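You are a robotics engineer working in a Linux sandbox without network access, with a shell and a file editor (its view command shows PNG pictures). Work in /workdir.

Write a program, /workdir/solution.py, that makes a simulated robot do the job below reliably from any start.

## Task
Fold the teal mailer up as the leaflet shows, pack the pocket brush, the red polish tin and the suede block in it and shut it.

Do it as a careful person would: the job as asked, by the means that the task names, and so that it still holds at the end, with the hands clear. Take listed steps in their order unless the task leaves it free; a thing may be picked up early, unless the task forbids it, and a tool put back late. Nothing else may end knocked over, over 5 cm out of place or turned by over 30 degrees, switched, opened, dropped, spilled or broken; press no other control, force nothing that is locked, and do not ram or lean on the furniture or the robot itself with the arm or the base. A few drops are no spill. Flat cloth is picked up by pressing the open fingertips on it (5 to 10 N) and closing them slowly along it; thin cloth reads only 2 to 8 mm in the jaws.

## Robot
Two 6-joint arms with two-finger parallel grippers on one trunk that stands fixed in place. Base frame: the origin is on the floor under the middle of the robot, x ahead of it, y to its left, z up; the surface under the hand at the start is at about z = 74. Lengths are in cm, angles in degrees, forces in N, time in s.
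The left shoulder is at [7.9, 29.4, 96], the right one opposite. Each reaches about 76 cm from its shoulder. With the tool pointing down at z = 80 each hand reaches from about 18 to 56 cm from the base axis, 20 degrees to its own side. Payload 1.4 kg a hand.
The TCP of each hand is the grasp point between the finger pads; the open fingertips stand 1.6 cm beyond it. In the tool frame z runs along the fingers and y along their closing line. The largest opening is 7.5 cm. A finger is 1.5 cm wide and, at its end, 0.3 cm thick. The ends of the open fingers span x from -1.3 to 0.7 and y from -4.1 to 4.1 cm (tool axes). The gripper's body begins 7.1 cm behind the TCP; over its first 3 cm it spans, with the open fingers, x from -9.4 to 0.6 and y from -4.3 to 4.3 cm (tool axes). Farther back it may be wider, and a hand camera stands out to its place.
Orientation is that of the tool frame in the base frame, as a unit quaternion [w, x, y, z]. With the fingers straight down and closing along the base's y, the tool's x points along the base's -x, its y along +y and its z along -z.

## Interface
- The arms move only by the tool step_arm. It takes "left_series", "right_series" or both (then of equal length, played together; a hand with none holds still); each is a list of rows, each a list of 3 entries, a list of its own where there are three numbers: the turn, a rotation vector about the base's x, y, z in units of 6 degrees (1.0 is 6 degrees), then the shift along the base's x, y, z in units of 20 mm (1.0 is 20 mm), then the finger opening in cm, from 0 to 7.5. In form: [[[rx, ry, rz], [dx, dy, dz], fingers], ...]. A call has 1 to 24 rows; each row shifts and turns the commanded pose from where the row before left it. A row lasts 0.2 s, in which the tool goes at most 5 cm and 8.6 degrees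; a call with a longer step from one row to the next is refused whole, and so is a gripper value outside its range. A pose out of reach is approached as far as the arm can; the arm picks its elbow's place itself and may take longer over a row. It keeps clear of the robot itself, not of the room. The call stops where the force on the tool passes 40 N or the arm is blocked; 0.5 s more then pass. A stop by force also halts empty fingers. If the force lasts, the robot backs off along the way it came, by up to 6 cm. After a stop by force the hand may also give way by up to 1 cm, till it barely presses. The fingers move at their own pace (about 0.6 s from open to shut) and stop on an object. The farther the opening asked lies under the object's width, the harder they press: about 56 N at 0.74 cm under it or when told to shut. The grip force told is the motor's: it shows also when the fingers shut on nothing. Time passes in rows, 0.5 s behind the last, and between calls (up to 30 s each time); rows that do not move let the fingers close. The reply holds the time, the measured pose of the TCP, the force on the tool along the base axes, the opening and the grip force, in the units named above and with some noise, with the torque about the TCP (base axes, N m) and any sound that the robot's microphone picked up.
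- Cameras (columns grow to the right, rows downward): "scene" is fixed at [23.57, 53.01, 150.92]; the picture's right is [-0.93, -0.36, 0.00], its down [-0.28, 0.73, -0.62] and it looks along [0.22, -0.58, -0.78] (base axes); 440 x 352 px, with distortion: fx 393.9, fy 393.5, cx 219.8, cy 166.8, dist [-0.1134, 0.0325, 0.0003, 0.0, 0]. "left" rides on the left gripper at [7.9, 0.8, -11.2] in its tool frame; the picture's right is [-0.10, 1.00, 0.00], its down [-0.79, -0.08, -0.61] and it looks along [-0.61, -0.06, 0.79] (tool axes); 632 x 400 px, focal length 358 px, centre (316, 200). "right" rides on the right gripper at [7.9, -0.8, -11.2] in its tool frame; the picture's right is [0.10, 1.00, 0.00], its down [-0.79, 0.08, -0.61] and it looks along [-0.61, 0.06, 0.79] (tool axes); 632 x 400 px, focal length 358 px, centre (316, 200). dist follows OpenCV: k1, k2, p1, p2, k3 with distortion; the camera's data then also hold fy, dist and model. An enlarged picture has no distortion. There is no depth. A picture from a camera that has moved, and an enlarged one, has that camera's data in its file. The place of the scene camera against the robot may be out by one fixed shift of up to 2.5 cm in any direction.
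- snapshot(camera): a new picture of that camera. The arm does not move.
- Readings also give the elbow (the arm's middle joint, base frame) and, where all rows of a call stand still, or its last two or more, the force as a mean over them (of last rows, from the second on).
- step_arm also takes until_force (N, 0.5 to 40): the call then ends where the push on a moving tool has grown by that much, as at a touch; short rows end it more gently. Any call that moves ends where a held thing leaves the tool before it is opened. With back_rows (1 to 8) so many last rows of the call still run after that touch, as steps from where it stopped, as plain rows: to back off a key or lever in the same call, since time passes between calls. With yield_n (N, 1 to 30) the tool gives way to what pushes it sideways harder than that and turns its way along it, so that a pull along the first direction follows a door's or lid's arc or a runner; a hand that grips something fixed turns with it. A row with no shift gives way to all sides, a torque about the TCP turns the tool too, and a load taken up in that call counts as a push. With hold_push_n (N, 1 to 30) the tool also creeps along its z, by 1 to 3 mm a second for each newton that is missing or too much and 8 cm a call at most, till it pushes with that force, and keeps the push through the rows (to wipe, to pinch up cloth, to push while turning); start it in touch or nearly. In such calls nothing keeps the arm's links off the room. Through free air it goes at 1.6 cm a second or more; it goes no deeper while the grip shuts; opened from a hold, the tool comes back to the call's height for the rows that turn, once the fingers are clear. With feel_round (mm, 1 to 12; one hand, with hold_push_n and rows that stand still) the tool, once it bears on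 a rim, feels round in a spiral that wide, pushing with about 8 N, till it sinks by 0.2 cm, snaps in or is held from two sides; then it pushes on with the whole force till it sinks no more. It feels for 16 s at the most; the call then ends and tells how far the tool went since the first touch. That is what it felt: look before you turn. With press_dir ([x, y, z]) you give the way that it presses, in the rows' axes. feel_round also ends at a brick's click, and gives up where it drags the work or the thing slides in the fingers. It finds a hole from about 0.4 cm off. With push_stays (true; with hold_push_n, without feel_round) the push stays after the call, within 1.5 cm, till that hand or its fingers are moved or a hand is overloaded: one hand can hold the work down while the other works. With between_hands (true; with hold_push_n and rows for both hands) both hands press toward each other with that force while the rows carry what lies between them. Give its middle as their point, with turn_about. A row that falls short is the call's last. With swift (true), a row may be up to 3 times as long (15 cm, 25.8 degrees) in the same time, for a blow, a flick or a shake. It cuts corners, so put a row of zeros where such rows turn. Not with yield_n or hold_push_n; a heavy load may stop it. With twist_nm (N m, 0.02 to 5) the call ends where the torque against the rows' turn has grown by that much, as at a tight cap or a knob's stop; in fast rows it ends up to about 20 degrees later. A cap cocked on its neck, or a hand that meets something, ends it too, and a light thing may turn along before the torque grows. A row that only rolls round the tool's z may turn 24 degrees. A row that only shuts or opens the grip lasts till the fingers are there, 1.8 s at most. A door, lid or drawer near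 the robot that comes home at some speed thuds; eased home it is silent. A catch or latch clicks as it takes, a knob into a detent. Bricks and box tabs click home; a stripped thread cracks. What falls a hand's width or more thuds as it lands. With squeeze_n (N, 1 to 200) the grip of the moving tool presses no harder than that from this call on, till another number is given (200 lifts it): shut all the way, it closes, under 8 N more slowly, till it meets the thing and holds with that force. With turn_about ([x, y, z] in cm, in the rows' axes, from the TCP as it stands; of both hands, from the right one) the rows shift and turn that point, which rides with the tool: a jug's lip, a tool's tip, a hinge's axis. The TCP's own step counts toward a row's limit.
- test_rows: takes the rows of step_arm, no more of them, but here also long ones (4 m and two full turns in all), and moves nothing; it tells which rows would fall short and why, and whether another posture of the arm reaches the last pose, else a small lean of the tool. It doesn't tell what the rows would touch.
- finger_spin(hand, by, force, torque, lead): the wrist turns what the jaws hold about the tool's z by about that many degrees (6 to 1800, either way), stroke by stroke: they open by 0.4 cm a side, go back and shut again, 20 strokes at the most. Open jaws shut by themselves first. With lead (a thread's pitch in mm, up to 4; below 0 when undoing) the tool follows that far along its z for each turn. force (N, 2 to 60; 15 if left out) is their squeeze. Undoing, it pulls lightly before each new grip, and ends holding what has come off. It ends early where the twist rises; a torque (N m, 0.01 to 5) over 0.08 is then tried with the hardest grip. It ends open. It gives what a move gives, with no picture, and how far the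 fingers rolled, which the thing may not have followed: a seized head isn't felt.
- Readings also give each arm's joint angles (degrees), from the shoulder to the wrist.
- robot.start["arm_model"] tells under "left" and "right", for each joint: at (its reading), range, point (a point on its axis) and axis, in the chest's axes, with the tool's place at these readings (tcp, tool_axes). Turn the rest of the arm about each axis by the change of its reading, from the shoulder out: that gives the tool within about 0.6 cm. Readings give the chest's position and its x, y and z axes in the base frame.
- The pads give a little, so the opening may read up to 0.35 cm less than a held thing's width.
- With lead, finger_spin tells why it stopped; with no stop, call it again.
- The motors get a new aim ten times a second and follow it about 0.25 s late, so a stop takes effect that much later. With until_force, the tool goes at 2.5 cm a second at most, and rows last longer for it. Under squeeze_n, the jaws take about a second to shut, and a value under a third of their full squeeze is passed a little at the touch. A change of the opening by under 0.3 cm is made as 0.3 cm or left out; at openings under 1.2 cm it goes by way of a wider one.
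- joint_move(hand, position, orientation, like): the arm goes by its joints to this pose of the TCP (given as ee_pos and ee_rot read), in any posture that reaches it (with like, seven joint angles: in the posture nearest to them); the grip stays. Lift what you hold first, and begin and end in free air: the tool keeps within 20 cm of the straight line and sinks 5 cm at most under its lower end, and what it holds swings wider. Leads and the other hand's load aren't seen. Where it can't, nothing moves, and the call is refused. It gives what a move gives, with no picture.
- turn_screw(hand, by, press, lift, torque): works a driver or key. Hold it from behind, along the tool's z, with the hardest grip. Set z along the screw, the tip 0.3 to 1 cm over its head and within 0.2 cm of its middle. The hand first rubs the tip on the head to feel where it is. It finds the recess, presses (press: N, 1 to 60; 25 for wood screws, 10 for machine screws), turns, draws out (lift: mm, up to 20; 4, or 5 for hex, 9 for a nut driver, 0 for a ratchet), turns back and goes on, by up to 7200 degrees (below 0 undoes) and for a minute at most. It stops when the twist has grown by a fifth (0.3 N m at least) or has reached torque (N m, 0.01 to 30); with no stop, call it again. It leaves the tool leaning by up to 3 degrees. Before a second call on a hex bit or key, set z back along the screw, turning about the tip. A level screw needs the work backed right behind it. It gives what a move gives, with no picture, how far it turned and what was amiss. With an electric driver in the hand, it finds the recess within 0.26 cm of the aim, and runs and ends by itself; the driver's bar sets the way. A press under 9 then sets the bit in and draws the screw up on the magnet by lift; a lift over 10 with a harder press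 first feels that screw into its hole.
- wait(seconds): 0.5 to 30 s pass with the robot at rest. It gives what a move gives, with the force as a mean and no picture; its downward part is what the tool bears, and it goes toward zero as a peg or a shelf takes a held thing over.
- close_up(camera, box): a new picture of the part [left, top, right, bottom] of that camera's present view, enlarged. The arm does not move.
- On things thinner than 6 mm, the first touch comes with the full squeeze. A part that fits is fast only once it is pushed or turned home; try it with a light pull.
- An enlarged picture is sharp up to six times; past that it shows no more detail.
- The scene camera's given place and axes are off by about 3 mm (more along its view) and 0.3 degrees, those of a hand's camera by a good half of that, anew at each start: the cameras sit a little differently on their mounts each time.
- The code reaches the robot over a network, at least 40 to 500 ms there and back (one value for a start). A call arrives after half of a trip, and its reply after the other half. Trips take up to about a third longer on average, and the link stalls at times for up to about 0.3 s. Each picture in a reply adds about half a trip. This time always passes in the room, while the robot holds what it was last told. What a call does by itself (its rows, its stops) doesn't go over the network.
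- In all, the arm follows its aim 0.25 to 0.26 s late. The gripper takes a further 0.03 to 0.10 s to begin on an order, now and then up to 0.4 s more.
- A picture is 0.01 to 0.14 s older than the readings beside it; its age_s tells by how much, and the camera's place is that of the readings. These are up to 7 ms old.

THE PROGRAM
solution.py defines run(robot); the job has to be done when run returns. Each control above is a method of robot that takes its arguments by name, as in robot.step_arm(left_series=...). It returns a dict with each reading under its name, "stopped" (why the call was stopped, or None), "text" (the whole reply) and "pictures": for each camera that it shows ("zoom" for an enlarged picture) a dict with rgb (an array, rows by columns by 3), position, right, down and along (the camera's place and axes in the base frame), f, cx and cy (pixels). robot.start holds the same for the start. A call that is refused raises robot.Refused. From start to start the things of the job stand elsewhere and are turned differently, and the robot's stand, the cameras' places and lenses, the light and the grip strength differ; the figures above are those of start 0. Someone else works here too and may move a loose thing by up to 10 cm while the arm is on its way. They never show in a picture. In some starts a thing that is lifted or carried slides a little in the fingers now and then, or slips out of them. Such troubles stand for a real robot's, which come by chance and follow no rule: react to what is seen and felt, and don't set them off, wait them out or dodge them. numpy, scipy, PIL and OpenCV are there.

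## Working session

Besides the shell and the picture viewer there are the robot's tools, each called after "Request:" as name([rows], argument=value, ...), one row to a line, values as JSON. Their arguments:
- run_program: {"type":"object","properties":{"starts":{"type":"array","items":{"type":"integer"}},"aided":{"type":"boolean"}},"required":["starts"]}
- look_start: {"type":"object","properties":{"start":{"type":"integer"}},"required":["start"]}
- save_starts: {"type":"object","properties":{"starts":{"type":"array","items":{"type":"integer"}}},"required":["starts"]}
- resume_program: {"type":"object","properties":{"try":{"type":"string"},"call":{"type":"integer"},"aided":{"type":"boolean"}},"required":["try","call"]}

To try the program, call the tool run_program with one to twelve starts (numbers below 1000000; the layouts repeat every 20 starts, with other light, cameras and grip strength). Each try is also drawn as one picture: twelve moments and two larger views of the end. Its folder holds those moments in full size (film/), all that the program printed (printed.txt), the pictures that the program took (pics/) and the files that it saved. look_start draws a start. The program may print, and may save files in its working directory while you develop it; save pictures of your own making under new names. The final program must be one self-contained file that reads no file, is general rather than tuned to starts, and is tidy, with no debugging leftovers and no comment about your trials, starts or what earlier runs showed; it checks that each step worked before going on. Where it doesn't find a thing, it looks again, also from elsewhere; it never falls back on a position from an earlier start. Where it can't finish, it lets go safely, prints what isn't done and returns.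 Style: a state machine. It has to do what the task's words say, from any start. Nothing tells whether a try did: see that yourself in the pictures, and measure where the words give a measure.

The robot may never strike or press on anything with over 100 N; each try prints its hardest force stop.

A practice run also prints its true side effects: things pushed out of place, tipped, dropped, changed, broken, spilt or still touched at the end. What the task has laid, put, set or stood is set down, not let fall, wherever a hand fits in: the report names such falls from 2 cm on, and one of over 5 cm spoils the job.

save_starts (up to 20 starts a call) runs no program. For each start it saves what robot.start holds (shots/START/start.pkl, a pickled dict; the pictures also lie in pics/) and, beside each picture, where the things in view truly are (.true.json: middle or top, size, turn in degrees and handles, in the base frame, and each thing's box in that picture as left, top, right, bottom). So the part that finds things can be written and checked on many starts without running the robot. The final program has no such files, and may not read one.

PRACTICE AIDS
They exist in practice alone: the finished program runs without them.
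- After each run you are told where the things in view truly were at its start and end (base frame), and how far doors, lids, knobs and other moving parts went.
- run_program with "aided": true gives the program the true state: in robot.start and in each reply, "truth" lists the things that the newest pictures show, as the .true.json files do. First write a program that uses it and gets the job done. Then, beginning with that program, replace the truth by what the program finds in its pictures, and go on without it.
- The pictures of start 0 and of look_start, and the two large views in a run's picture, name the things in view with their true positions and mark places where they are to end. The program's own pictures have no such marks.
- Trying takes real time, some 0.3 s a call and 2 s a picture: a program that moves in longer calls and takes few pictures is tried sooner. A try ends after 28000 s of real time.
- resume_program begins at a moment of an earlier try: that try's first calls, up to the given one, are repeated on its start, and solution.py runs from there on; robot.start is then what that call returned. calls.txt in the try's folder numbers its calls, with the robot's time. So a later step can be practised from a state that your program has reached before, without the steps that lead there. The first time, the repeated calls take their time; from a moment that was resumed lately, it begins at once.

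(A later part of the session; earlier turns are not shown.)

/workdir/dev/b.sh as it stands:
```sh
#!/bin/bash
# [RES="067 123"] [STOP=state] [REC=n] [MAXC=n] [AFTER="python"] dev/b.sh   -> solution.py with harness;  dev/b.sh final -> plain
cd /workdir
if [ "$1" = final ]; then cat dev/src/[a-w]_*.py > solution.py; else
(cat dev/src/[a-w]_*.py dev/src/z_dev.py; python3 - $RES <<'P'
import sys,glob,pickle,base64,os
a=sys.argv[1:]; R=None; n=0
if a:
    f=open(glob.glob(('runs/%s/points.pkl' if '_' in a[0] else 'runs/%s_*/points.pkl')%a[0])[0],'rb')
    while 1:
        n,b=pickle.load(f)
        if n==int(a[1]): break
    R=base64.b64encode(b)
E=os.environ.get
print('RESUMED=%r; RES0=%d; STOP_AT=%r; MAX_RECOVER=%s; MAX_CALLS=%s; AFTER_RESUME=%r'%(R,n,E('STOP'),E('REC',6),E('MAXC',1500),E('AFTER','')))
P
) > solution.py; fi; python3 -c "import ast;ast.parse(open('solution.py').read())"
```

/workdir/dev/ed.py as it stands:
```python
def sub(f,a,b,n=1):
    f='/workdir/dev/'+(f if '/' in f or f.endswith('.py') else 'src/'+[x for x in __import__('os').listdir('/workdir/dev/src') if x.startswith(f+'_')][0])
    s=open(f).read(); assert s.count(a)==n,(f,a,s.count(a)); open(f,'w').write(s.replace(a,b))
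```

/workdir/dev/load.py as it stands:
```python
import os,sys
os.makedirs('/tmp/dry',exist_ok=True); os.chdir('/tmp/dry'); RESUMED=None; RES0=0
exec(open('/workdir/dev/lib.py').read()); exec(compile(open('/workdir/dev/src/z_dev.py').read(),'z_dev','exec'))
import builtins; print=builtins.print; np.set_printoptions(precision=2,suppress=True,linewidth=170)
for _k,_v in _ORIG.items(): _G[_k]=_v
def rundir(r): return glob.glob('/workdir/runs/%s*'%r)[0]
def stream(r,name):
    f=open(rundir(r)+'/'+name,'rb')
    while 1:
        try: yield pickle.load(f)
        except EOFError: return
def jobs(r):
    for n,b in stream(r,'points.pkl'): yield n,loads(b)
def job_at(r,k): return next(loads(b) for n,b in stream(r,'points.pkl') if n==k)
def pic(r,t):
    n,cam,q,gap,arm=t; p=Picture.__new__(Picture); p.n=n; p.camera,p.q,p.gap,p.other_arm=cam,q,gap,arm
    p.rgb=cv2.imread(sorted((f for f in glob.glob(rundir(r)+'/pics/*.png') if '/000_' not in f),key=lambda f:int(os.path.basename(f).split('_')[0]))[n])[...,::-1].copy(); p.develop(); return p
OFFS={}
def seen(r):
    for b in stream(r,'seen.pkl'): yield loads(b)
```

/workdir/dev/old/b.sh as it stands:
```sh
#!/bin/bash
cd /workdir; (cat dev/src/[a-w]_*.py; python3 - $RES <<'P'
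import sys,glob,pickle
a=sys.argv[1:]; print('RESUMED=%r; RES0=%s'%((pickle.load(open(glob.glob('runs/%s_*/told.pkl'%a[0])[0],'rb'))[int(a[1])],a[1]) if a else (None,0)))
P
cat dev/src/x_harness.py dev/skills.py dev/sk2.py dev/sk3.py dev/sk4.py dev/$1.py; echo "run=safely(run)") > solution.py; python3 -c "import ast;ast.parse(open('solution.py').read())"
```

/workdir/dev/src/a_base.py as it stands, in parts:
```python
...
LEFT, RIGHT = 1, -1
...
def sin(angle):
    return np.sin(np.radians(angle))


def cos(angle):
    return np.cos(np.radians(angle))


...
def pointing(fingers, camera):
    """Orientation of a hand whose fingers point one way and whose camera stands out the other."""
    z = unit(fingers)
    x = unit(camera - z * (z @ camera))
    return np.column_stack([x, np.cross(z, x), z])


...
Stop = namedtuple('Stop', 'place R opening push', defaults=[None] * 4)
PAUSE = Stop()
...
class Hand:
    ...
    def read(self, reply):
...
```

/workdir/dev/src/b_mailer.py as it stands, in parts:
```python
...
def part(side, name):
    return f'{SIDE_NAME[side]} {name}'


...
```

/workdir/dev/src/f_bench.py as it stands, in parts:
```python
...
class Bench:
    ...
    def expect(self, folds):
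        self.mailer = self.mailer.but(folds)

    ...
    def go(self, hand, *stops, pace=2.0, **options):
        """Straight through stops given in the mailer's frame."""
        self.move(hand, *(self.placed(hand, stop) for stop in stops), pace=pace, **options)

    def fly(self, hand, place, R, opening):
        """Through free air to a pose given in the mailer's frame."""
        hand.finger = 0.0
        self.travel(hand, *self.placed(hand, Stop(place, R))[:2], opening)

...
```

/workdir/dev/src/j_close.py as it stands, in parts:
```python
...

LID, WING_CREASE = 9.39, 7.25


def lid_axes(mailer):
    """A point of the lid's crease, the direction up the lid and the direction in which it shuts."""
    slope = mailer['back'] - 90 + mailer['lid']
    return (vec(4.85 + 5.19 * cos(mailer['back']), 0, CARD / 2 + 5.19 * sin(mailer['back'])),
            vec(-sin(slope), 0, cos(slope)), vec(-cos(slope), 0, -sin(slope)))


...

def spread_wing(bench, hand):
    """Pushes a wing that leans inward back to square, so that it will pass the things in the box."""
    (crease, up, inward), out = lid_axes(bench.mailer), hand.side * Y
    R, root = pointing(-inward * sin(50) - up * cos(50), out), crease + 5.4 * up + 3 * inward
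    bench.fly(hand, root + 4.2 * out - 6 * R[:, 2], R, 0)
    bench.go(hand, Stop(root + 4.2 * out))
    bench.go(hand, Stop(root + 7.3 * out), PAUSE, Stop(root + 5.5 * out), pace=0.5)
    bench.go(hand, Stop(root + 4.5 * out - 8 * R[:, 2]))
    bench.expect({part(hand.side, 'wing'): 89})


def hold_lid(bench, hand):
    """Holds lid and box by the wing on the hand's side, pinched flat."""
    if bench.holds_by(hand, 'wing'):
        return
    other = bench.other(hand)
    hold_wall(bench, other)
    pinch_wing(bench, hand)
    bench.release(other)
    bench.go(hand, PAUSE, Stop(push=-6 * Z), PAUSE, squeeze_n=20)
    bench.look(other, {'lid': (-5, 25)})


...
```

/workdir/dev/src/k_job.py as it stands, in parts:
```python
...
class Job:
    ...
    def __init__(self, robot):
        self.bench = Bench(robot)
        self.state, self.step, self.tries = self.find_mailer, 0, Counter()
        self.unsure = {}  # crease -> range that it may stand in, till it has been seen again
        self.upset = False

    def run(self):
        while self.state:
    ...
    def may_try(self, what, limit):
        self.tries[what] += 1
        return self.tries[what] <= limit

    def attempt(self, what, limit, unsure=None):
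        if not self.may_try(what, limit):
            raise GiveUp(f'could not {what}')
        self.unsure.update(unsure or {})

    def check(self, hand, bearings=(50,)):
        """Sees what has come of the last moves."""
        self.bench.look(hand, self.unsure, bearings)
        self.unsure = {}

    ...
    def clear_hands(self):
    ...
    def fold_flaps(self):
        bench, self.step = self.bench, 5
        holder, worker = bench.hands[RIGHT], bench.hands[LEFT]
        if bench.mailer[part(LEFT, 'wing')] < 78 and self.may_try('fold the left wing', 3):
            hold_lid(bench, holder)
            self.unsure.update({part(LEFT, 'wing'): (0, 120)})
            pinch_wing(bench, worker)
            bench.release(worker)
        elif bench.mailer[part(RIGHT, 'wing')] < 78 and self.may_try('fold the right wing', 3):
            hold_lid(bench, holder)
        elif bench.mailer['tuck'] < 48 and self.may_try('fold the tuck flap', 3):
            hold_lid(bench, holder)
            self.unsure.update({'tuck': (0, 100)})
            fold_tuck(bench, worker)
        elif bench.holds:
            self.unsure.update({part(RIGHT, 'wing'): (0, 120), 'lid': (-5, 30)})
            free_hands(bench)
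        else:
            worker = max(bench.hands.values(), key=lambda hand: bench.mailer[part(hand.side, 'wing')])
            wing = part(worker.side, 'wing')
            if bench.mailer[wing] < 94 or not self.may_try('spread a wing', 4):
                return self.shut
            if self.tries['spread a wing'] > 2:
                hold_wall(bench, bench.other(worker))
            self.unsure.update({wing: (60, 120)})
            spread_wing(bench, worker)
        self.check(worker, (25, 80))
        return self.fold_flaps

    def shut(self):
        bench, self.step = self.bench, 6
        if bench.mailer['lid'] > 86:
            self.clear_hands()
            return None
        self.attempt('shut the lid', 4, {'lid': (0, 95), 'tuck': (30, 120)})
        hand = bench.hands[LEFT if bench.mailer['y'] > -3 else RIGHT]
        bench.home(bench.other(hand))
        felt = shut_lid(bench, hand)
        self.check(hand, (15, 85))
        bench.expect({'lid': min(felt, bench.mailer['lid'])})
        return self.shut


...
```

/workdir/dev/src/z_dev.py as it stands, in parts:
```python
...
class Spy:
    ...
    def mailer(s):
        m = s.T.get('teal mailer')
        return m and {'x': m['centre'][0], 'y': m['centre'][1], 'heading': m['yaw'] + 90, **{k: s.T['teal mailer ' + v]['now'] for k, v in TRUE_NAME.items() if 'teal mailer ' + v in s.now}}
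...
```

```bash
cd /workdir; grep -E "roll_wall:(42|46)|lock_wall|click|saw|STATE|SETB|MISS" runs/074_start4/trace.txt | cut -c1-150
```

```text
254 STATE fold_ears t=469 
254 STATE lock_side_walls t=469 
267   roll_wall:42 |r e[-0.4 -0.6 -0.5] F[1 0 -5] g7.5 | RO=90 RT=94 RI=54 RBE=90
268   roll_wall:46 |r e[-0.1 0 -0.3] F[0 0 -0] g6.0 | RI=52
269   lock_wall:6 |r e[0.2 0.1 0.1] F[0 0 0] g1.7 | RT=90 RI=76
270   lock_wall:10 |r e[0.2 -0.3 0.1] F[0 1 -0] g0.6 | LO=1 RT=74 RI=107
271   lock_wall:13 |r e[-0.1 -0.3 -0.3] F[-1 0 -9] g0.6 | RT=80 RI=101
272   lock_wall:14 |r e[0 -0.3 -0.2] F[-1 0 -5] g0.6 | 
273   lock_wall:15 |r e[0 -0.1 0.1] F[0 0 -0] g2.5 | RI=98
274   lock_wall:19 |r e[0 0 0] F[2 1 -4] g0.0 | 
275 NOTE {'heard': 'click'}
275   lock_wall:20 |r e[-0.1 -0.1 -0.2] F[-1 0 4] g0.0 | RT=97 RI=82
279  saw lock_side_walls:18/check [43.9 -0.1 361 ] d[-0.5 -0.4 0 ] RI=90(82) m84/0.90 0.1s
279 STATE fold_ears t=520 
279 STATE lock_side_walls t=520 
286  saw hold_wall:15/look [43.7 -0.2 361.1] d[-0.7 -0.9 -0.9] RT=90(96) RI=90(84) m61/0.98 0.0s
297   roll_wall:42 |l e[-0.3 0.5 -0.5] F[0 0 -3] g7.5 | LO=90 LT=104 LI=49 LFE=90
298   roll_wall:46 |l e[-0.1 0 -0.4] F[0 0 1] g6.0 | LI=47
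299   lock_wall:6 |l e[0.2 -0.8 0.1] F[0 1 0] g2.2 | LI=58
300   lock_wall:10 |l e[0.2 -0.3 0.1] F[-1 1 1] g1.1 | LT=75 LI=98
301   lock_wall:10 |l e[0.2 0 0.1] F[-1 0 1] g0.6 | LI=105
302   lock_wall:13 |l e[-0.1 -0.1 -0.1] F[-1 0 -11] g0.6 | LI=104
303   lock_wall:14 |l e[0 -0.1 -0.1] F[-1 0 -6] g0.6 | LT=80 LI=101
304   lock_wall:15 |l e[0 -0.1 -0.1] F[-1 1 2] g2.5 | LT=82 LI=98
305   lock_wall:19 |l e[0 -0.1 -0.1] F[0 0 -2] g0.0 | 
306 NOTE {'heard': 'click'}
306   lock_wall:20 |l e[0 0 -0.2] F[-2 1 4] g0.0 | LT=93 LI=86
310  saw lock_side_walls:18/check [43.8 -0.6 360.5] d[-0.5 -0.8 -0.5] RT=90(96) RI=90(85) m102/0.95 0.1s
310 STATE fold_ears t=586 
310 STATE lock_side_walls t=586 
310 STATE pack_things t=586 
```

```bash
cd /workdir; RES="073_start17 375" STOP=pack_things REC=2 dev/b.sh
```

```text
(no output)
```

Request:
resume_program(try="073_start17", call=375, aided=true)

```text
start 17: the program ran to its end; ended at 914 s after 42 calls; force stops 0; side effects: care box right side is still touched; care box right inner is still touched; picture: runs/075_start17/film.png
truly, at the start (base frame, cm): teal mailer middle [39.2, -1.1, 74.1], turned 106.0 degrees; pocket brush middle [40.6, 28.8, 75.0], turned -20.0 degrees; teal mailer inside top [38.8, -1.2, 74.2], turned 106.0 degrees; red polish tin middle [34.2, -28.9, 74.9], turned 92.0 degrees; suede block middle [45.6, -26.2, 74.9], turned -125.0 degrees; teal mailer right back ear middle [29.4, 6.4, 74.1], turned to 0.0 degrees (shut 90.0, open 0.0); teal mailer right wall top middle [35.4, 11.9, 74.1], turned to -0.0 degrees (shut 90.0, open 0.0); teal mailer right outer wall middle [36.2, 9.1, 74.1], turned to -0.0 degrees (shut 90.0, open 0.0); teal mailer right inner wall middle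 [34.6, 14.5, 74.1], turned to -0.0 degrees (shut 90.0, open 0.0); teal mailer right lid wing middle [22.3, 3.5, 74.1], turned to 0.0 degrees (shut 90.0, open 0.0); teal mailer right front ear middle [43.4, 10.4, 74.1], turned to -0.0 degrees (shut 90.0, open 0.0); teal mailer back wall middle [32.0, -3.2, 74.1], turned to -0.0 degrees (shut 90.0, open 0.0); teal mailer left lid wing middle [27.4, -14.1, 74.1], turned to 0.0 degrees (shut 90.0, open 0.0); teal mailer lid middle [25.0, -5.2, 74.1], turned to -0.0 degrees (shut 90.0, open 0.0); teal mailer left back ear middle [34.9, -12.7, 74.1], turned to 0.0 degrees (shut 90.0, open 0.0); teal mailer front wall middle [46.3, 0.9, 74.1], turned to 0.0 degrees (shut 90.0, open 0.0)
truly, at the end (base frame, cm): teal mailer middle [42.8, -0.1, 74.1], turned -88.0 degrees; pocket brush middle [41.1, 38.0, 75.0], turned -90.0 degrees; teal mailer inside top [43.2, -0.1, 74.2], turned -88.0 degrees; red polish tin middle [35.3, -40.3, 74.9], turned 169.0 degrees; suede block middle [47.6, -37.1, 74.9], turned -90.0 degrees; teal mailer right outer wall middle [43.0, -8.2, 76.7], turned to 89.6 degrees (shut 90.0, open 0.0); teal mailer right inner wall middle [43.0, -7.8, 76.7], turned to 83.7 degrees (shut 90.0, open 0.0); teal mailer right wall top middle [43.0, -8.0, 79.3], turned to 96.8 degrees (shut 90.0, open 0.0); teal mailer right front ear middle [40.3, -8.1, 76.5], turned to 89.4 degrees (shut 90.0, open 0.0); teal mailer right back ear middle [45.8, -7.9, 76.6], turned to 89.4 degrees (shut 90.0, open 0.0); teal mailer front wall middle [37.9, -0.3, 76.7], turned to 89.9 degrees (shut 90.0, open 0.0); teal mailer right lid wing middle [48.0, -9.1, 84.2], turned to 0.1 degrees (shut 90.0, open 0.0); teal mailer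 back wall middle [47.7, 0.0, 76.7], turned to 89.1 degrees (shut 90.0, open 0.0); teal mailer lid middle [47.7, 0.0, 84.0], turned to 0.4 degrees (shut 90.0, open 0.0); teal mailer left inner wall middle [42.5, 7.5, 76.7], turned to 85.4 degrees (shut 90.0, open 0.0); teal mailer left wall top middle [42.5, 7.7, 79.3], turned to 93.8 degrees (shut 90.0, open 0.0)
truly, parts that move: teal mailer right back ear turns from 90 (shut) to 0 (open) degrees: 0 at the start, -63 to 153.4 on the way, 89.4 at the end; teal mailer right wall top turns from 90 (shut) to 0 (open) degrees: -0 at the start, -0 to 96.8 on the way, 96.8 at the end; teal mailer right outer wall turns from 90 (shut) to 0 (open) degrees: -0 at the start, -0 to 90.4 on the way, 89.6 at the end; teal mailer right inner wall turns from 90 (shut) to 0 (open) degrees: -0 at the start, -0 to 108.9 on the way, 83.7 at the end; teal mailer right lid wing turns from 90 (shut) to 0 (open) degrees: 0 at the start, 0 to 0.1 on the way, 0.1 at the end; teal mailer right front ear turns from 90 (shut) to 0 (open) degrees: -0 at the start, -0 to 168.9 on the way, 89.4 at the end; teal mailer back wall turns from 90 (shut) to 0 (open) degrees: -0 at the start, -0 to 167.6 on the way, 89.1 at the end; teal mailer left lid wing turns from 90 (shut) to 0 (open) degrees: 0 at the start, -1.9 to 0.1 on the way, -1 at the end
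```

```bash
cd /workdir; grep -E "straddle|roll_wall:(42|46)|lock_wall|click|saw|STATE|SETB|MISS" runs/075_start17/trace.txt | cut -c1-150; RES="073_start5 514" REC=2 dev/b.sh
```

```text
375 STATE fold_ears t=806 
375 STATE lock_side_walls t=806 
376   straddle_wall:8/fly |r e[-0.1 0 -0.3] F[0 0 1] g6.5 | M[43.1 -0.1 0.1 2 0 ] F=91 LFE=88 LBE=78 RO=51 RT=50 RI=62 RFE=88 RBE=82 brush[41.1 38 75 
377   straddle_wall:9 |r e[0.2 0 0.3] F[-2 -1 5] g4.1 | B=84 RO=88 RT=62 RI=74 RBE=89
378   lock_wall:6 |r e[0.2 -0.1 0.2] F[-1 0 2] g0.7 | RT=72 RI=109
379   lock_wall:13 |r e[-0.1 -0.2 0 ] F[-2 -1 -8] g0.6 | RT=80 RI=101
380   lock_wall:14 |r e[0 -0.1 0 ] F[-2 -1 -4] g0.6 | 
381   lock_wall:15 |r e[0 0 -0.2] F[-2 -2 6] g2.5 | RI=99
382   lock_wall:19 |r e[0 0.1 -0.2] F[0 -1 -0] g0.0 | 
383 NOTE {'heard': 'click'}
383   lock_wall:20 |r e[0 0.1 -0.1] F[-2 -1 6] g0.0 | RT=95 RI=84
387  saw lock_side_walls:18/check [43.9 0.2 361.7] d[0.8 0.3 -0.3] RI=90(84) m76/0.87 0.1s
387 STATE fold_ears t=839 
387 STATE lock_side_walls t=839 
394  saw hold_wall:15/look [43.5 -0.2 361.2] d[0.5 -0.3 -0.8] RT=90(96) RI=90(85) m59/0.92 0.0s
405   roll_wall:42 |l e[-0.3 0.4 -0.6] F[1 0 -5] g7.5 | LO=90 LT=103 LI=46 LFE=90
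406   roll_wall:46 |l e[-0.3 -0.1 -0.3] F[1 0 -1] g6.3 | LI=44 RT=97
407   lock_wall:6 |l e[0.1 -0.3 0.2] F[-1 1 2] g1.8 | LT=94 LI=72
408   lock_wall:10 |l e[0.1 0.2 0.2] F[-1 0 1] g0.6 | LT=72 LI=108
409   lock_wall:13 |l e[-0.1 0.2 0 ] F[-1 0 -9] g0.6 | LT=77 LI=104
410   lock_wall:14 |l e[0 0.2 0 ] F[-1 0 -5] g0.6 | LT=81 LI=99
411   lock_wall:15 |l e[0.1 0.1 0 ] F[-1 0 2] g2.5 | LI=97
412   lock_wall:19 |l e[0 0.2 0 ] F[0 0 -2] g0.0 | 
413 NOTE {'heard': 'click'}
413   lock_wall:20 |l e[-0.1 0.2 -0.1] F[-1 0 3] g0.0 | LT=94 LI=85
417  saw lock_side_walls:18/check [43.4 -0.2 361.7] d[0.6 -0.1 -0.3] LT=90(94) LI=90(85) RT=90(97) RI=90(84) m102/0.96 0.0s
417 STATE fold_ears t=913 
417 STATE lock_side_walls t=913 
417 STATE pack_things t=913 
```

Request:
resume_program(try="073_start5", call=514, aided=true)

```text
start 5: the program ran to its end; ended at 978 s after 14 calls; force stops 0; side effects: care box lid is still touched; care box flap is still touched; picture: runs/076_start5/film.png
truly, at the start (base frame, cm): teal mailer middle [45.9, 37.7, 74.1], turned -50.0 degrees; pocket brush middle [52.7, -6.2, 75.0], turned 30.0 degrees; teal mailer inside top [46.2, 37.9, 74.2], turned -50.0 degrees; red polish tin middle [40.6, -10.0, 74.9], turned 143.0 degrees; suede block middle [39.2, -21.5, 74.9], turned 146.0 degrees; teal mailer front wall middle [40.3, 32.9, 74.1], turned to 0.0 degrees (shut 90.0, open 0.0); teal mailer left front ear middle [34.0, 40.6, 74.1], turned to -0.0 degrees (shut 90.0, open 0.0); teal mailer right front ear middle [46.7, 25.4, 74.1], turned to -0.0 degrees (shut 90.0, open 0.0); teal mailer left outer wall middle [39.1, 45.9, 74.1], turned to -0.0 degrees (shut 90.0, open 0.0); teal mailer left wall top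 middle [37.3, 48.1, 74.1], turned to -0.0 degrees (shut 90.0, open 0.0); teal mailer left inner wall middle [35.5, 50.2, 74.1], turned to -0.0 degrees (shut 90.0, open 0.0); teal mailer right outer wall middle [52.8, 29.5, 74.1], turned to -0.0 degrees (shut 90.0, open 0.0); teal mailer right wall top middle [54.6, 27.3, 74.1], turned to -0.0 degrees (shut 90.0, open 0.0); teal mailer back wall middle [51.7, 42.5, 74.1], turned to -0.0 degrees (shut 90.0, open 0.0); teal mailer left back ear middle [45.2, 50.0, 74.1], turned to 0.0 degrees (shut 90.0, open 0.0); teal mailer right inner wall middle [56.4, 25.2, 74.1], turned to -0.0 degrees (shut 90.0, open 0.0)
truly, at the end (base frame, cm): teal mailer middle [43.6, 0.1, 74.1], turned -90.0 degrees; pocket brush middle [43.9, 4.7, 75.2], turned 91.0 degrees; teal mailer inside top [44.0, 0.1, 74.2], turned -90.0 degrees; red polish tin middle [45.2, -0.3, 75.1], turned -58.0 degrees; suede block middle [43.2, -5.3, 75.1], turned 90.0 degrees; teal mailer tuck flap middle [42.4, 0.1, 84.9], turned to 131.1 degrees (shut 90.0, open 0.0); teal mailer lid middle [45.6, 0.1, 83.2], turned to 32.9 degrees (shut 90.0, open 0.0); teal mailer left lid wing middle [44.0, 7.4, 82.2], turned to 88.7 degrees (shut 90.0, open 0.0); teal mailer right lid wing middle [43.9, -7.3, 82.2], turned to 87.3 degrees (shut 90.0, open 0.0); teal mailer front wall middle [38.7, 0.1, 76.7], turned to 89.5 degrees (shut 90.0, open 0.0); teal mailer back wall middle [48.3, 0.0, 76.7], turned to 91.5 degrees (shut 90.0, open 0.0); teal mailer left wall top middle [43.6, 7.9, 79.3], turned to 94.2 degrees (shut 90.0, open 0.0); teal mailer right wall top middle [43.5, -7.8, 79.3], turned to 88.7 degrees (shut 90.0, open 0.0); teal mailer left inner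 wall middle [43.6, 7.7, 76.7], turned to 85.0 degrees (shut 90.0, open 0.0); teal mailer right inner wall middle [43.5, -7.5, 76.8], turned to 90.5 degrees (shut 90.0, open 0.0); teal mailer left outer wall middle [43.6, 8.2, 76.7], turned to 89.5 degrees (shut 90.0, open 0.0)
truly, parts that move: teal mailer front wall turns from 90 (shut) to 0 (open) degrees: 0 at the start, -0.1 to 90.4 on the way, 89.5 at the end; teal mailer left front ear turns from 90 (shut) to 0 (open) degrees: -0 at the start, -0 to 170.3 on the way, 89.4 at the end; teal mailer right front ear turns from 90 (shut) to 0 (open) degrees: -0 at the start, -0 to 161.2 on the way, 89.4 at the end; teal mailer left outer wall turns from 90 (shut) to 0 (open) degrees: -0 at the start, -0 to 90.4 on the way, 89.5 at the end; teal mailer left wall top turns from 90 (shut) to 0 (open) degrees: -0 at the start, -0 to 96.7 on the way, 94.2 at the end; teal mailer left inner wall turns from 90 (shut) to 0 (open) degrees: -0 at the start, -0 to 95.1 on the way, 85 at the end; teal mailer right outer wall turns from 90 (shut) to 0 (open) degrees: -0 at the start, -0 to 90.5 on the way, 89.5 at the end; teal mailer right wall top turns from 90 (shut) to 0 (open) degrees: -0 at the start, -0 to 103.6 on the way, 88.7 at the end
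```

```bash
cd /workdir; cut -c1-170 runs/076_start5/trace.txt
```

```text
514 STATE fold_flaps t=944 
515   spread_wing:4/fly |l e[0.2 0.1 0.1] F[0 0 -2] g7.5 | M[44.2 0.2 0.1 -2 0 ] LO=90 LT=94 LI=85 LFE=89 LW=89 RO=90 RT=89 RI=90 RFE=89 RBE=89 RW=104 brush[45 4.8 75.2 1
516   spread_wing:4/fly |r e[0 -0.1 -0.3] F[-1 0 2] g0.0 | F=90 B=90 T=65
517   spread_wing:5 |r e[0 -0.3 -0.2] F[1 0 -1] g0.0 | 
518   spread_wing:6 |r e[0 -0.1 -0.4] F[-2 0 2] g0.0 | RW=87
519   spread_wing:7 |r e[0.1 0.1 0 ] F[-2 0 2] g0.0 | 
520   fold_flaps:26/check |r e[0 -0.1 -0.1] F[-1 0 3] g7.5 | 
522   fold_flaps:26/check |r e[0.1 -0.1 0.1] F[0 1 0] g7.5 | 
523  saw fold_flaps:26/check [43.9 0 -2.4] d[-0.3 -0.2 -0.4] RW=92(87) m128/0.86 0.3s
523 STATE fold_flaps t=962 
523 STATE shut t=962 
524   shut:7/home |r e[0.1 0 -0.1] F[0 0 -0] g7.5 | 
525   shut_lid:31/fly |l e[0 0.1 -0.1] F[0 0 0] g4.6 | LBE=89
526   shut_lid:32 |l e[0 0 -0.1] F[0 0 1] g4.6 | T=69
527   shut_lid:33 |l e[1.1 -0.1 1.1] F[-2 0 -1] g4.3 | B=92 L=39 T=123
528 STOP stopped in row 2 (left hand): the held thing left the tool; the commanded pose is now the measured one
528   shut_lid:35 |l e[0 0 0] F[0 0 0] g3.9 | M[43.6 0.1 0.1 0 0 ] L=33 T=131 brush[43.9 4.7 75.2 181 0 ] tin[45.2 -0.3 75.1 32 0 ] block[43.2 -5.3 75.1 180 0 ]
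528 SETBACK stopped in row 2 (left hand): the held thing left the tool; the commanded pose is now the measured one ['shut', 'shut_lid', 'go', 'move', 'play', 'halt']
```

```bash
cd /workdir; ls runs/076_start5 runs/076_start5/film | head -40
```

```text
runs/076_start5:
calls.txt
film
film.png
log.txt
pics
points.pkl
printed.txt
seen.pkl
solution.py
trace.txt

runs/076_start5/film:
00_0s.png
01_35s.png
02_74s.png
03_118s.png
04_175s.png
05_250s.png
06_316s.png
07_437s.png
08_602s.png
09_745s.png
10_871s.png
11_978s.png
```

View /workdir/runs/076_start5/film.png

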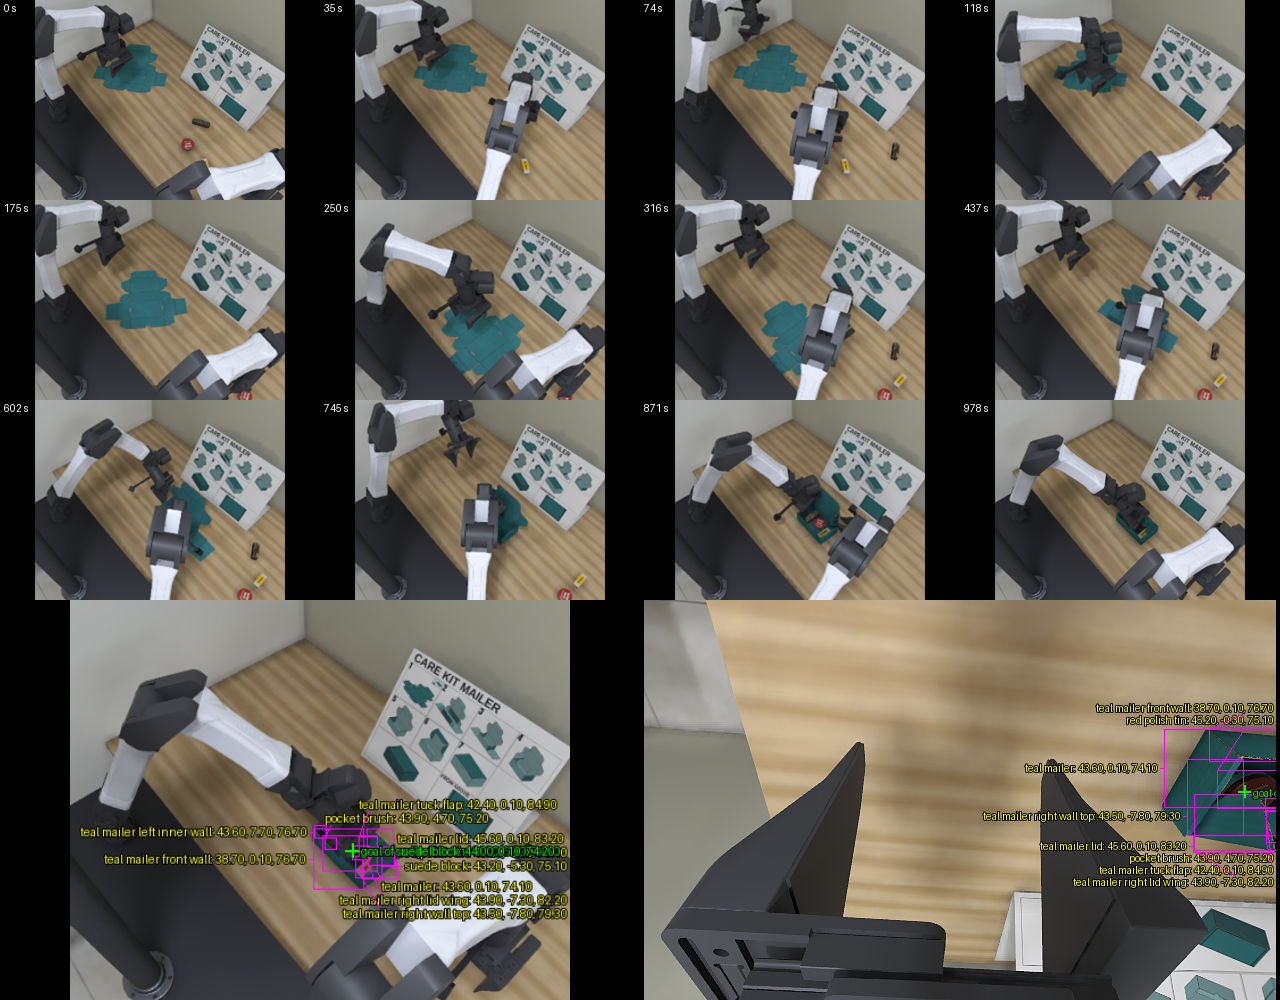

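```bash
cd /workdir; sed -n '/^class Picture/,$p' dev/src/d_sight.py; cat dev/show.py; python3 dev/show.py 076_start5 523
```

```text
class Picture:
    """A picture of a hand's camera, sorted by colours."""

    def __init__(self, camera, shot, gap, other_arm):
        R = shot_axes(shot) @ camera.axes.T
        q = arm_joints(camera.hand.side, shot['position'] - R @ (camera.mount + FINGERTIP), R)
        self.camera, self.q = camera, camera.hand.q if q is None else q
        self.rgb, self.gap, self.other_arm = np.uint8(shot['rgb']), gap, other_arm
        self.develop()

    def develop(self):
        """Works the picture out with what is now known of its camera."""
        self.eye, self.axes = self.camera.pose_at(self.q)
        gripper, self.hidden = self.robot_masks()
        red, green, blue = cv2.split(cv2.GaussianBlur(np.float32(self.rgb * self.camera.gains), (0, 0), 0.7))
        cool, warm = (green - red) / (green + red + 12), (red - blue) / (red + blue + 12)
        light = (red + green + blue) / 3
        woody = (abs(cv2.blur(cool, (3, 3)) + 0.115) < 0.039) & (abs(cv2.blur(warm, (3, 3)) - 0.31) < 0.095)
        usual = np.percentile(light[woody & ~self.hidden], 65) if (woody & ~self.hidden).mean() > 0.02 else 130
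        around = cv2.morphologyEx(np.minimum(light, np.float32(usual)), cv2.MORPH_CLOSE, np.ones((75, 75)))
        self.teal = (cool > 0.12) & ~gripper
        self.wood = woody & (light > 0.52 * around) & (light > 0.35 * usual) & ~self.hidden
        self.red = (cool < -0.27) & (light > 0.2 * usual) & ~self.hidden
        self.yellow = (warm > 0.5) & (cool > -0.22) & (light > 0.27 * usual) & ~self.hidden
        self.dark = (light < 0.68 * usual) & ~(self.wood | self.teal | self.red | self.yellow | self.hidden)
        self.backdrop = (cool < 0.08) & (light > 0.45 * usual) & ~self.hidden
        self.tealness = (green - red) / np.float32(usual)
        self.evidence = cv2.resize(np.float32(self.teal) - self.backdrop, None, fx=0.5, fy=0.5,
                                   interpolation=cv2.INTER_AREA)

    def robot_masks(self):
        """Where the picture's own gripper shows, and where that or the other arm does."""
        gripper, arm = np.zeros((2, *self.rgb.shape[:2]), np.uint8)
        fill(gripper, hull(self.camera.own_pixels(BODY_CORNERS)))
        for corners, side in itertools.product(FINGER_CORNERS, (1, -1)):
            fill(gripper, hull(self.camera.own_pixels((corners + self.gap / 2 * Y) * [1, side, 1])))
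        centres = (self.other_arm[:, :3] - self.eye) @ self.axes
        for centre, radius in zip(centres, self.other_arm[:, 3]):
            if centre[2] > radius + 2:
                size = self.camera.focal * (radius + 0.5) * np.linalg.norm(centre) / centre[2] ** 2
                cv2.circle(arm, np.int32(self.camera.pixels(centre)).tolist(), int(size), 1, -1)
        return gripper > 0, grown(gripper, 4) | (arm > 0)

    def pixels(self, points):
        return self.camera.pixels((points - self.eye) @ self.axes)

    def screened(self, mailer, place):
        """Where the robot, or card that stands before this place, hides what lies there."""
        canvas = np.uint8(self.hidden)
        for outline, R, shift in zip(mailer.outlines(), mailer.turns, mailer.shifts):
            if ((self.eye - shift) @ R[:, 2]) * ((place - shift) @ R[:, 2]) < 0:
                fill(canvas, self.pixels(outline))
        return canvas > 0

    def ground(self, pixel, height=0.0):
        """The place at this height over the table that shows at the pixel."""
        ray = self.axes @ np.append((pixel - self.camera.centre) / self.camera.focal, 1)
        return self.eye + ray * (TABLE + height - self.eye[2]) / min(ray[2], -0.05)


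# ---------------------------------------------------------------- following the mailer

def silhouette(picture, mailer, shape, scale, border=(0, 0)):
    canvas = np.zeros(shape, np.uint8)
    for outline in mailer.outlines():
        fill(canvas, (picture.pixels(outline) + 0.5) * scale - 0.5 + border)
    return canvas


def aligned(picture, mailer, turns):
    """The mailer shifted, and turned by one of the turns, so that it best covers the picture's teal."""
    evidence = cv2.resize(picture.evidence, None, fx=0.5, fy=0.5, interpolation=cv2.INTER_AREA)
    border = np.array([60, 45])
    rows, columns = np.indices(2 * border[::-1] + 1)
    farness = np.hypot(columns - border[0], rows - border[1])
    options = []
    for twist in turns:
        turned = mailer.moved({'heading': twist})
        cover = silhouette(picture, turned, evidence.shape + 2 * border[::-1], 0.25, border)
        scores = cv2.matchTemplate(np.float32(cover), evidence, cv2.TM_CCORR) - farness
        row, column = np.unravel_index(scores.argmax(), scores.shape)
        options.append((scores.max() - abs(wrapped(twist)) / 10, twist, 4 * (border - [column, row])))
    _, twist, shift = max(options, key=lambda option: option[0])
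    middle = mailer.points().mean(axis=0)
    step = picture.ground(picture.pixels(middle) + shift, middle[2] - TABLE) - middle
    return mailer.moved({'x': step[0], 'y': step[1], 'heading': twist})


class Edges:
    """The mailer's edges that a picture should show, each with the nearest one that it does show."""

    def __init__(self, picture, mailer, reach):
        rays = picture.eye - mailer.points(EDGE_PANEL, EDGE_PLACE)
        facing = (rays * mailer.turns[EDGE_PANEL, :, 2]).sum(axis=1) / np.linalg.norm(rays, axis=1)
        before = mailer.first_hit(picture.eye, mailer.points(EDGE_PANEL, EDGE_PLACE - 0.15 * EDGE_OUT))
        beyond = mailer.first_hit(picture.eye, mailer.points(EDGE_PANEL, EDGE_PLACE + 0.4 * EDGE_OUT))
        keep = (abs(facing) > 0.12) & (before > -0.1) & (abs(beyond) > 0.15) & (rays @ picture.axes[:, 2] < -5)
        self.picture, self.panel, out = picture, EDGE_PANEL[keep], EDGE_OUT[keep]
        self.place = EDGE_PLACE[keep] + np.sign(facing[keep, None]) * CARD / 2 * Z
        self.outline = np.isinf(beyond[keep])

        pixels, ahead, outward = (picture.pixels(mailer.points(self.panel, self.place + 0.05 * step))
                                  for step in (0, np.cross(Z, out), out))
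        across = (ahead - pixels)[:, ::-1] * [1, -1]
        across *= np.sign((across * (outward - pixels)).sum(axis=1, keepdims=True))
        self.across = across / (np.linalg.norm(across, axis=1, keepdims=True) + 1e-9)

        steps = np.arange(-reach - 4, reach + 5)
        line = pixels[:, None] + steps[:, None] * self.across[:, None]
        tealness, teal, backdrop = (sampled(picture.tealness, line, 1), sampled(picture.teal, line),
                                    sampled(picture.backdrop, line))
        fall = np.pad(tealness[:, :-2] - tealness[:, 2:], ((0, 0), (1, 1)))
        fall = np.where(self.outline[:, None], fall, abs(fall))
        plausible = teal[:, 1:-7] & np.where(self.outline[:, None], backdrop[:, 8:], teal[:, 8:])
        peaks = plausible & (fall[:, 4:-4] >= fall[:, 3:-5]) & (fall[:, 4:-4] >= fall[:, 5:-3])
        best = (np.where(peaks, fall[:, 4:-4], 0) / (1 + (steps[4:-4] / reach) ** 2)).argmax(axis=1)
        index = np.arange(len(best))
        low, top, high = (fall[index, best + k] for k in (3, 4, 5))
        self.offset = best - reach + np.clip(0.5 * (low - high) / (low - 2 * top + high - 1e-9), -0.5, 0.5)
        self.target = pixels + self.offset[:, None] * self.across
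        self.strength = np.where(peaks[index, best], top, 0)
        self.found = self.strength > 0.04
        known = teal | backdrop
        self.in_view = known[:, reach - 1] & known[:, reach + 9]

    def misses(self, mailer):
        """By how many pixels each edge of this mailer misses the one found for it."""
        return ((self.picture.pixels(mailer.points(self.panel, self.place)) - self.target) * self.across).sum(axis=1)


def refined(pictures, mailer, spreads, reaches):
    """Fits the values named in spreads to the pictures' edges. Returns the mailer and the information on them."""
    prior = np.diag(1 / np.array(list(spreads.values())) ** 2)
    start, information = mailer, prior
    for reach in reaches:
        edges = [Edges(picture, mailer, reach) for picture in pictures]
        trust = np.concatenate([edge.found * np.where(edge.outline, 1, 0.4 * (reach < 8)) for edge in edges])
        misses, *nudged = (np.concatenate([edge.misses(option) for edge in edges])
                           for option in [mailer] + [mailer.moved({name: 0.01}) for name in spreads])
        slopes, scale = (np.array(nudged) - misses).T / 0.01, max(0.8, reach / 4)
        gone, step = np.array([mailer[name] - start[name] for name in spreads]), np.zeros(len(spreads))
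        for _ in range(6):
            weights = trust / (1 + ((misses + slopes @ step) / scale) ** 2) / (2 * scale) ** 2
            information = slopes.T @ (slopes * weights[:, None]) + prior
            step = -np.linalg.solve(information, slopes.T @ (weights * misses) + prior @ gone)
        mailer = mailer.moved(dict(zip(spreads, step)))
    return mailer, information


def match(pictures, mailer):
    """Length of the mailer's outline that the pictures confirm, and its share of what they could."""
    edges = [Edges(picture, mailer, 3) for picture in pictures]
    confirmed = sum((edge.outline & edge.found & (abs(edge.offset) < 2.5)).sum() for edge in edges)
    expected = sum((edge.outline & edge.in_view).sum() for edge in edges)
    return confirmed * EDGE_SPACING, confirmed / max(expected, confirmed, 1)


def agreement(picture, mailer):
    """How well the mailer explains the picture, in square centimetres."""
    per_cm = picture.camera.focal / 2 / np.linalg.norm(mailer.place - picture.eye)
    covered = (silhouette(picture, mailer, picture.evidence.shape, 0.5) * picture.evidence).sum() / per_cm ** 2
    edges = Edges(picture, mailer, 3)
    return covered + 0.6 * EDGE_SPACING * ((np.minimum(edges.strength / 0.12, 1) - 0.4) * edges.in_view).sum()


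def tracked(pictures, mailer, ranges, loose):
    """The mailer fitted to the pictures.

    The creases in ranges may stand anywhere within theirs; the loose ones may be a little off.
    """
    spreads = {'x': 1.0, 'y': 1.0, 'heading': 3.0, **dict.fromkeys(loose, 2.5), **dict.fromkeys(ranges, 5.0)}
    mailer, _ = refined(pictures, mailer, spreads, (20, 12, 7))
    for _ in range(2 if ranges else 0):
        for name, (low, high) in ranges.items():
            options = [mailer] + [mailer.but({name: angle}) for angle in np.arange(low, high + 1, 5.0)]
            mailer = max(options, key=lambda option: sum(agreement(picture, option) for picture in pictures))
        mailer, _ = refined(pictures, mailer, spreads, (10, 6))
    return refined(pictures, mailer, spreads, (4, 3))[0]
exec(open('/workdir/dev/load.py').read())
r=sys.argv[1]; ns=[int(a) for a in sys.argv[2].split(',')]; raw=len(sys.argv)>3; ims=[]; had=set()
for s in seen(r):
    _,n,ps,before,ranges,locked,after,t=s
    if n in ns:
        for t_ in ps:
            if t_[0] in had: continue
            had.add(t_[0]); p=pic(r,t_); m=Mailer(after)
            ims+= [p.rgb.copy()]*raw+[overlay(p,m,str(n))]
sheet(ims[:8],2,1 if len(ims)<=4 else .75)
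```

View /workdir/view/a.png

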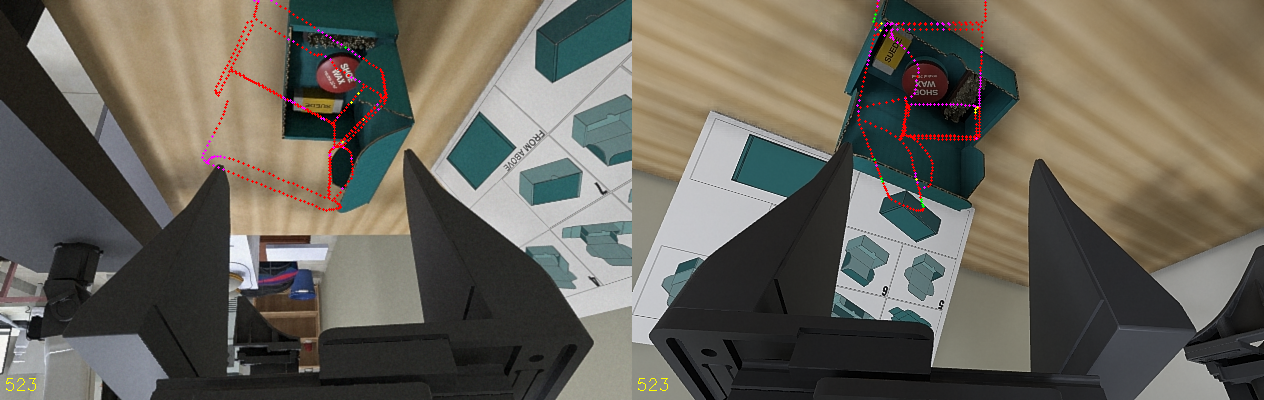

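```bash
cd /workdir; cat dev/load.py; ls runs/076_start5/pics | grep png | tail -8; ls runs/076_start5/pics | grep -c png;  ls runs/073_start5/pics | grep png | tail -8; tail -16 runs/076_start5/calls.txt | cut -c1-80
```

```text
import os,sys
os.makedirs('/tmp/dry',exist_ok=True); os.chdir('/tmp/dry'); RESUMED=None; RES0=0
exec(open('/workdir/dev/lib.py').read()); exec(compile(open('/workdir/dev/src/z_dev.py').read(),'z_dev','exec'))
import builtins; print=builtins.print; np.set_printoptions(precision=2,suppress=True,linewidth=170)
for _k,_v in _ORIG.items(): _G[_k]=_v
def rundir(r): return glob.glob('/workdir/runs/%s*'%r)[0]
def stream(r,name):
    f=open(rundir(r)+'/'+name,'rb')
    while 1:
        try: yield pickle.load(f)
        except EOFError: return
def jobs(r):
    for n,b in stream(r,'points.pkl'): yield n,loads(b)
def job_at(r,k): return next(loads(b) for n,b in stream(r,'points.pkl') if n==k)
def pic(r,t):
    n,cam,q,gap,arm=t; p=Picture.__new__(Picture); p.n=n; p.camera,p.q,p.gap,p.other_arm=cam,q,gap,arm
    p.rgb=cv2.imread(sorted((f for f in glob.glob(rundir(r)+'/pics/*.png') if '/000_' not in f),key=lambda f:int(os.path.basename(f).split('_')[0]))[n])[...,::-1].copy(); p.develop(); return p
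OFFS={}
def seen(r):
    for b in stream(r,'seen.pkl'): yield loads(b)
569_left.png
576_right.png
578_right.png
3
541_left.png
543_left.png
559_left.png
561_left.png
566_left.png
568_left.png
580_left.png
582_left.png
513 943.4 s step_arm
514 943.5 s snapshot
515 946.9 s step_arm
516 951.1 s step_arm
517 952.3 s step_arm
518 955.2 s step_arm
519 956.6 s step_arm
520 959.8 s step_arm
521 959.8 s snapshot
522 962.5 s step_arm
523 962.5 s snapshot
524 966.2 s step_arm
525 970.2 s step_arm
526 971.4 s step_arm
527 976.5 s step_arm
528 977.9 s step_arm
```

```bash
cd /workdir; python3 - <<'P'
exec(open('/workdir/dev/ed.py').read())
sub('load.py',"[n])[...,::-1]","[n+resumed(r)])[...,::-1]")
sub('load.py',"def pic(r,t):","def resumed(r): return int(next(stream(r,'points.pkl'))[0]>0 and not glob.glob(rundir(r)+'/pics/000_*'))\ndef pic(r,t):")
P
python3 dev/show.py 076_start5 523
```

```text
(no output)
```

View /workdir/view/a.png

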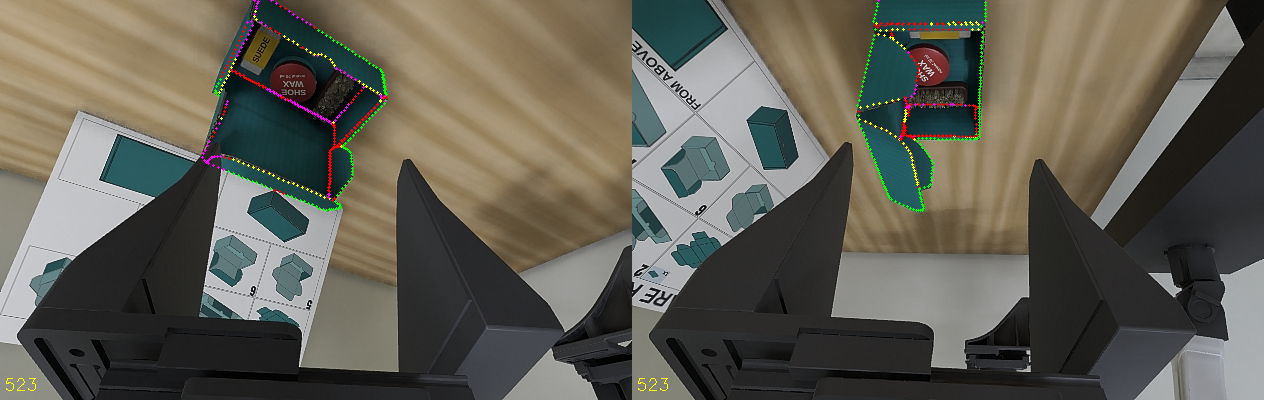

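```bash
cd /workdir; cat > /tmp/e2.py <<'P'
exec(open('/workdir/dev/ed.py').read())
s=open('dev/src/j_close.py').read()
i=s.index('def spread_wing'); j=s.index('def hold_lid')
s=s[:i]+'''def nudge_wing(bench, hand, angle, outward):
    """Pushes the folded wing outward or inward to the angle, where its crease's friction then holds it."""
    (crease, up, inward), out = lid_axes(bench.mailer), hand.side * Y
    if outward:
        R, way = pointing(-inward * sin(50) - up * cos(50), out), out
        end = crease + 5.4 * up + 3 * inward + (WING_CREASE + WING * cos(angle) - 0.68) * out
    else:
        R, way = pointing(-out * sin(52) - up * cos(52), up), -out
        end = crease + 5.4 * up + 3.7 * inward + (WING_CREASE + 3.7 * cos(angle) + 0.45) * out
    bench.fly(hand, end - 2 * way - 6 * R[:, 2], R, 0)
    bench.go(hand, Stop(end - 2 * way))
    bench.go(hand, Stop(end - 0.3 * way), Stop(end), PAUSE, PAUSE, Stop(end - 1.5 * way), pace=0.35)
    bench.go(hand, Stop(end - 2 * way - 7 * R[:, 2]))
    bench.expect({part(hand.side, 'wing'): WING_SET})


'''+s[j:]
s=s.replace("LID, WING_CREASE = 9.39, 7.25\n","LID, WING_CREASE, WING = 9.39, 7.25, 4.37\nWING_SET = 95  # a wing that leans in this much passes both the side wall and the things in the box\n")
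open('dev/src/j_close.py','w').write(s)
s=open('dev/src/k_job.py').read()
i=s.index("        else:\n            worker = max("); j=s.index("        self.check(worker, (25, 80))")
s=s[:i]+"        else:\n            return self.shut\n"+s[j:]
open('dev/src/k_job.py','w').write(s)
sub('k','''    def shut(self):
        bench, self.step = self.bench, 6
        if bench.mailer['lid'] > 86:
            self.clear_hands()
            return None
        self.attempt('shut the lid', 4, {'lid': (0, 95), 'tuck': (30, 120)})
''','''    def set_wings(self):
        """Each wing is best seen from across the box; what it missed by is made up for in the next nudge."""
        bench = self.bench
        side = self.wings_to_set[0]
        wing = part(side, 'wing')
        self.unsure.update({wing: (70, 120)})
        self.check(bench.hands[-side], (25, 60))
        miss = bench.mailer[wing] - WING_SET
        if abs(miss) < 3.5 or not self.may_try(f'set the {wing}', 5):
            self.wings_to_set.pop(0)
            return self.shut
        if self.tries[f'set the {wing}'] > 1:
            self.wing_aims[side] -= np.clip(miss, -5, 5)
        nudge_wing(bench, bench.hands[side], self.wing_aims[side], outward=miss > 0)
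        return self.set_wings

    def shut(self):
        bench, self.step = self.bench, 6
        if bench.mailer['lid'] > 86:
            self.clear_hands()
            return None
        if self.wings_to_set and bench.mailer['lid'] < 45:
            return self.set_wings
        self.attempt('shut the lid', 4, {'lid': (0, 95), 'tuck': (30, 120)})
        self.wings_to_set = [RIGHT, LEFT]
''')
sub('k','''        self.upset = False

    def run''','''        self.wings_to_set, self.wing_aims = [RIGHT, LEFT], dict.fromkeys((LEFT, RIGHT), WING_SET)
        self.upset = False

    def run''')
sub('k','''            self.unsure.update({part(RIGHT, 'wing'): (0, 120), 'lid': (-5, 30)})
''','''            self.unsure.update({part(RIGHT, 'wing'): (0, 120), 'lid': (-5, 30)})
''')
P
python3 /tmp/e2.py; RES="073_start5 514" REC=2 AFTER="job.wings_to_set=[-1,1]; job.wing_aims={1:95,-1:95}" dev/b.sh
```

```text
(no output)
```

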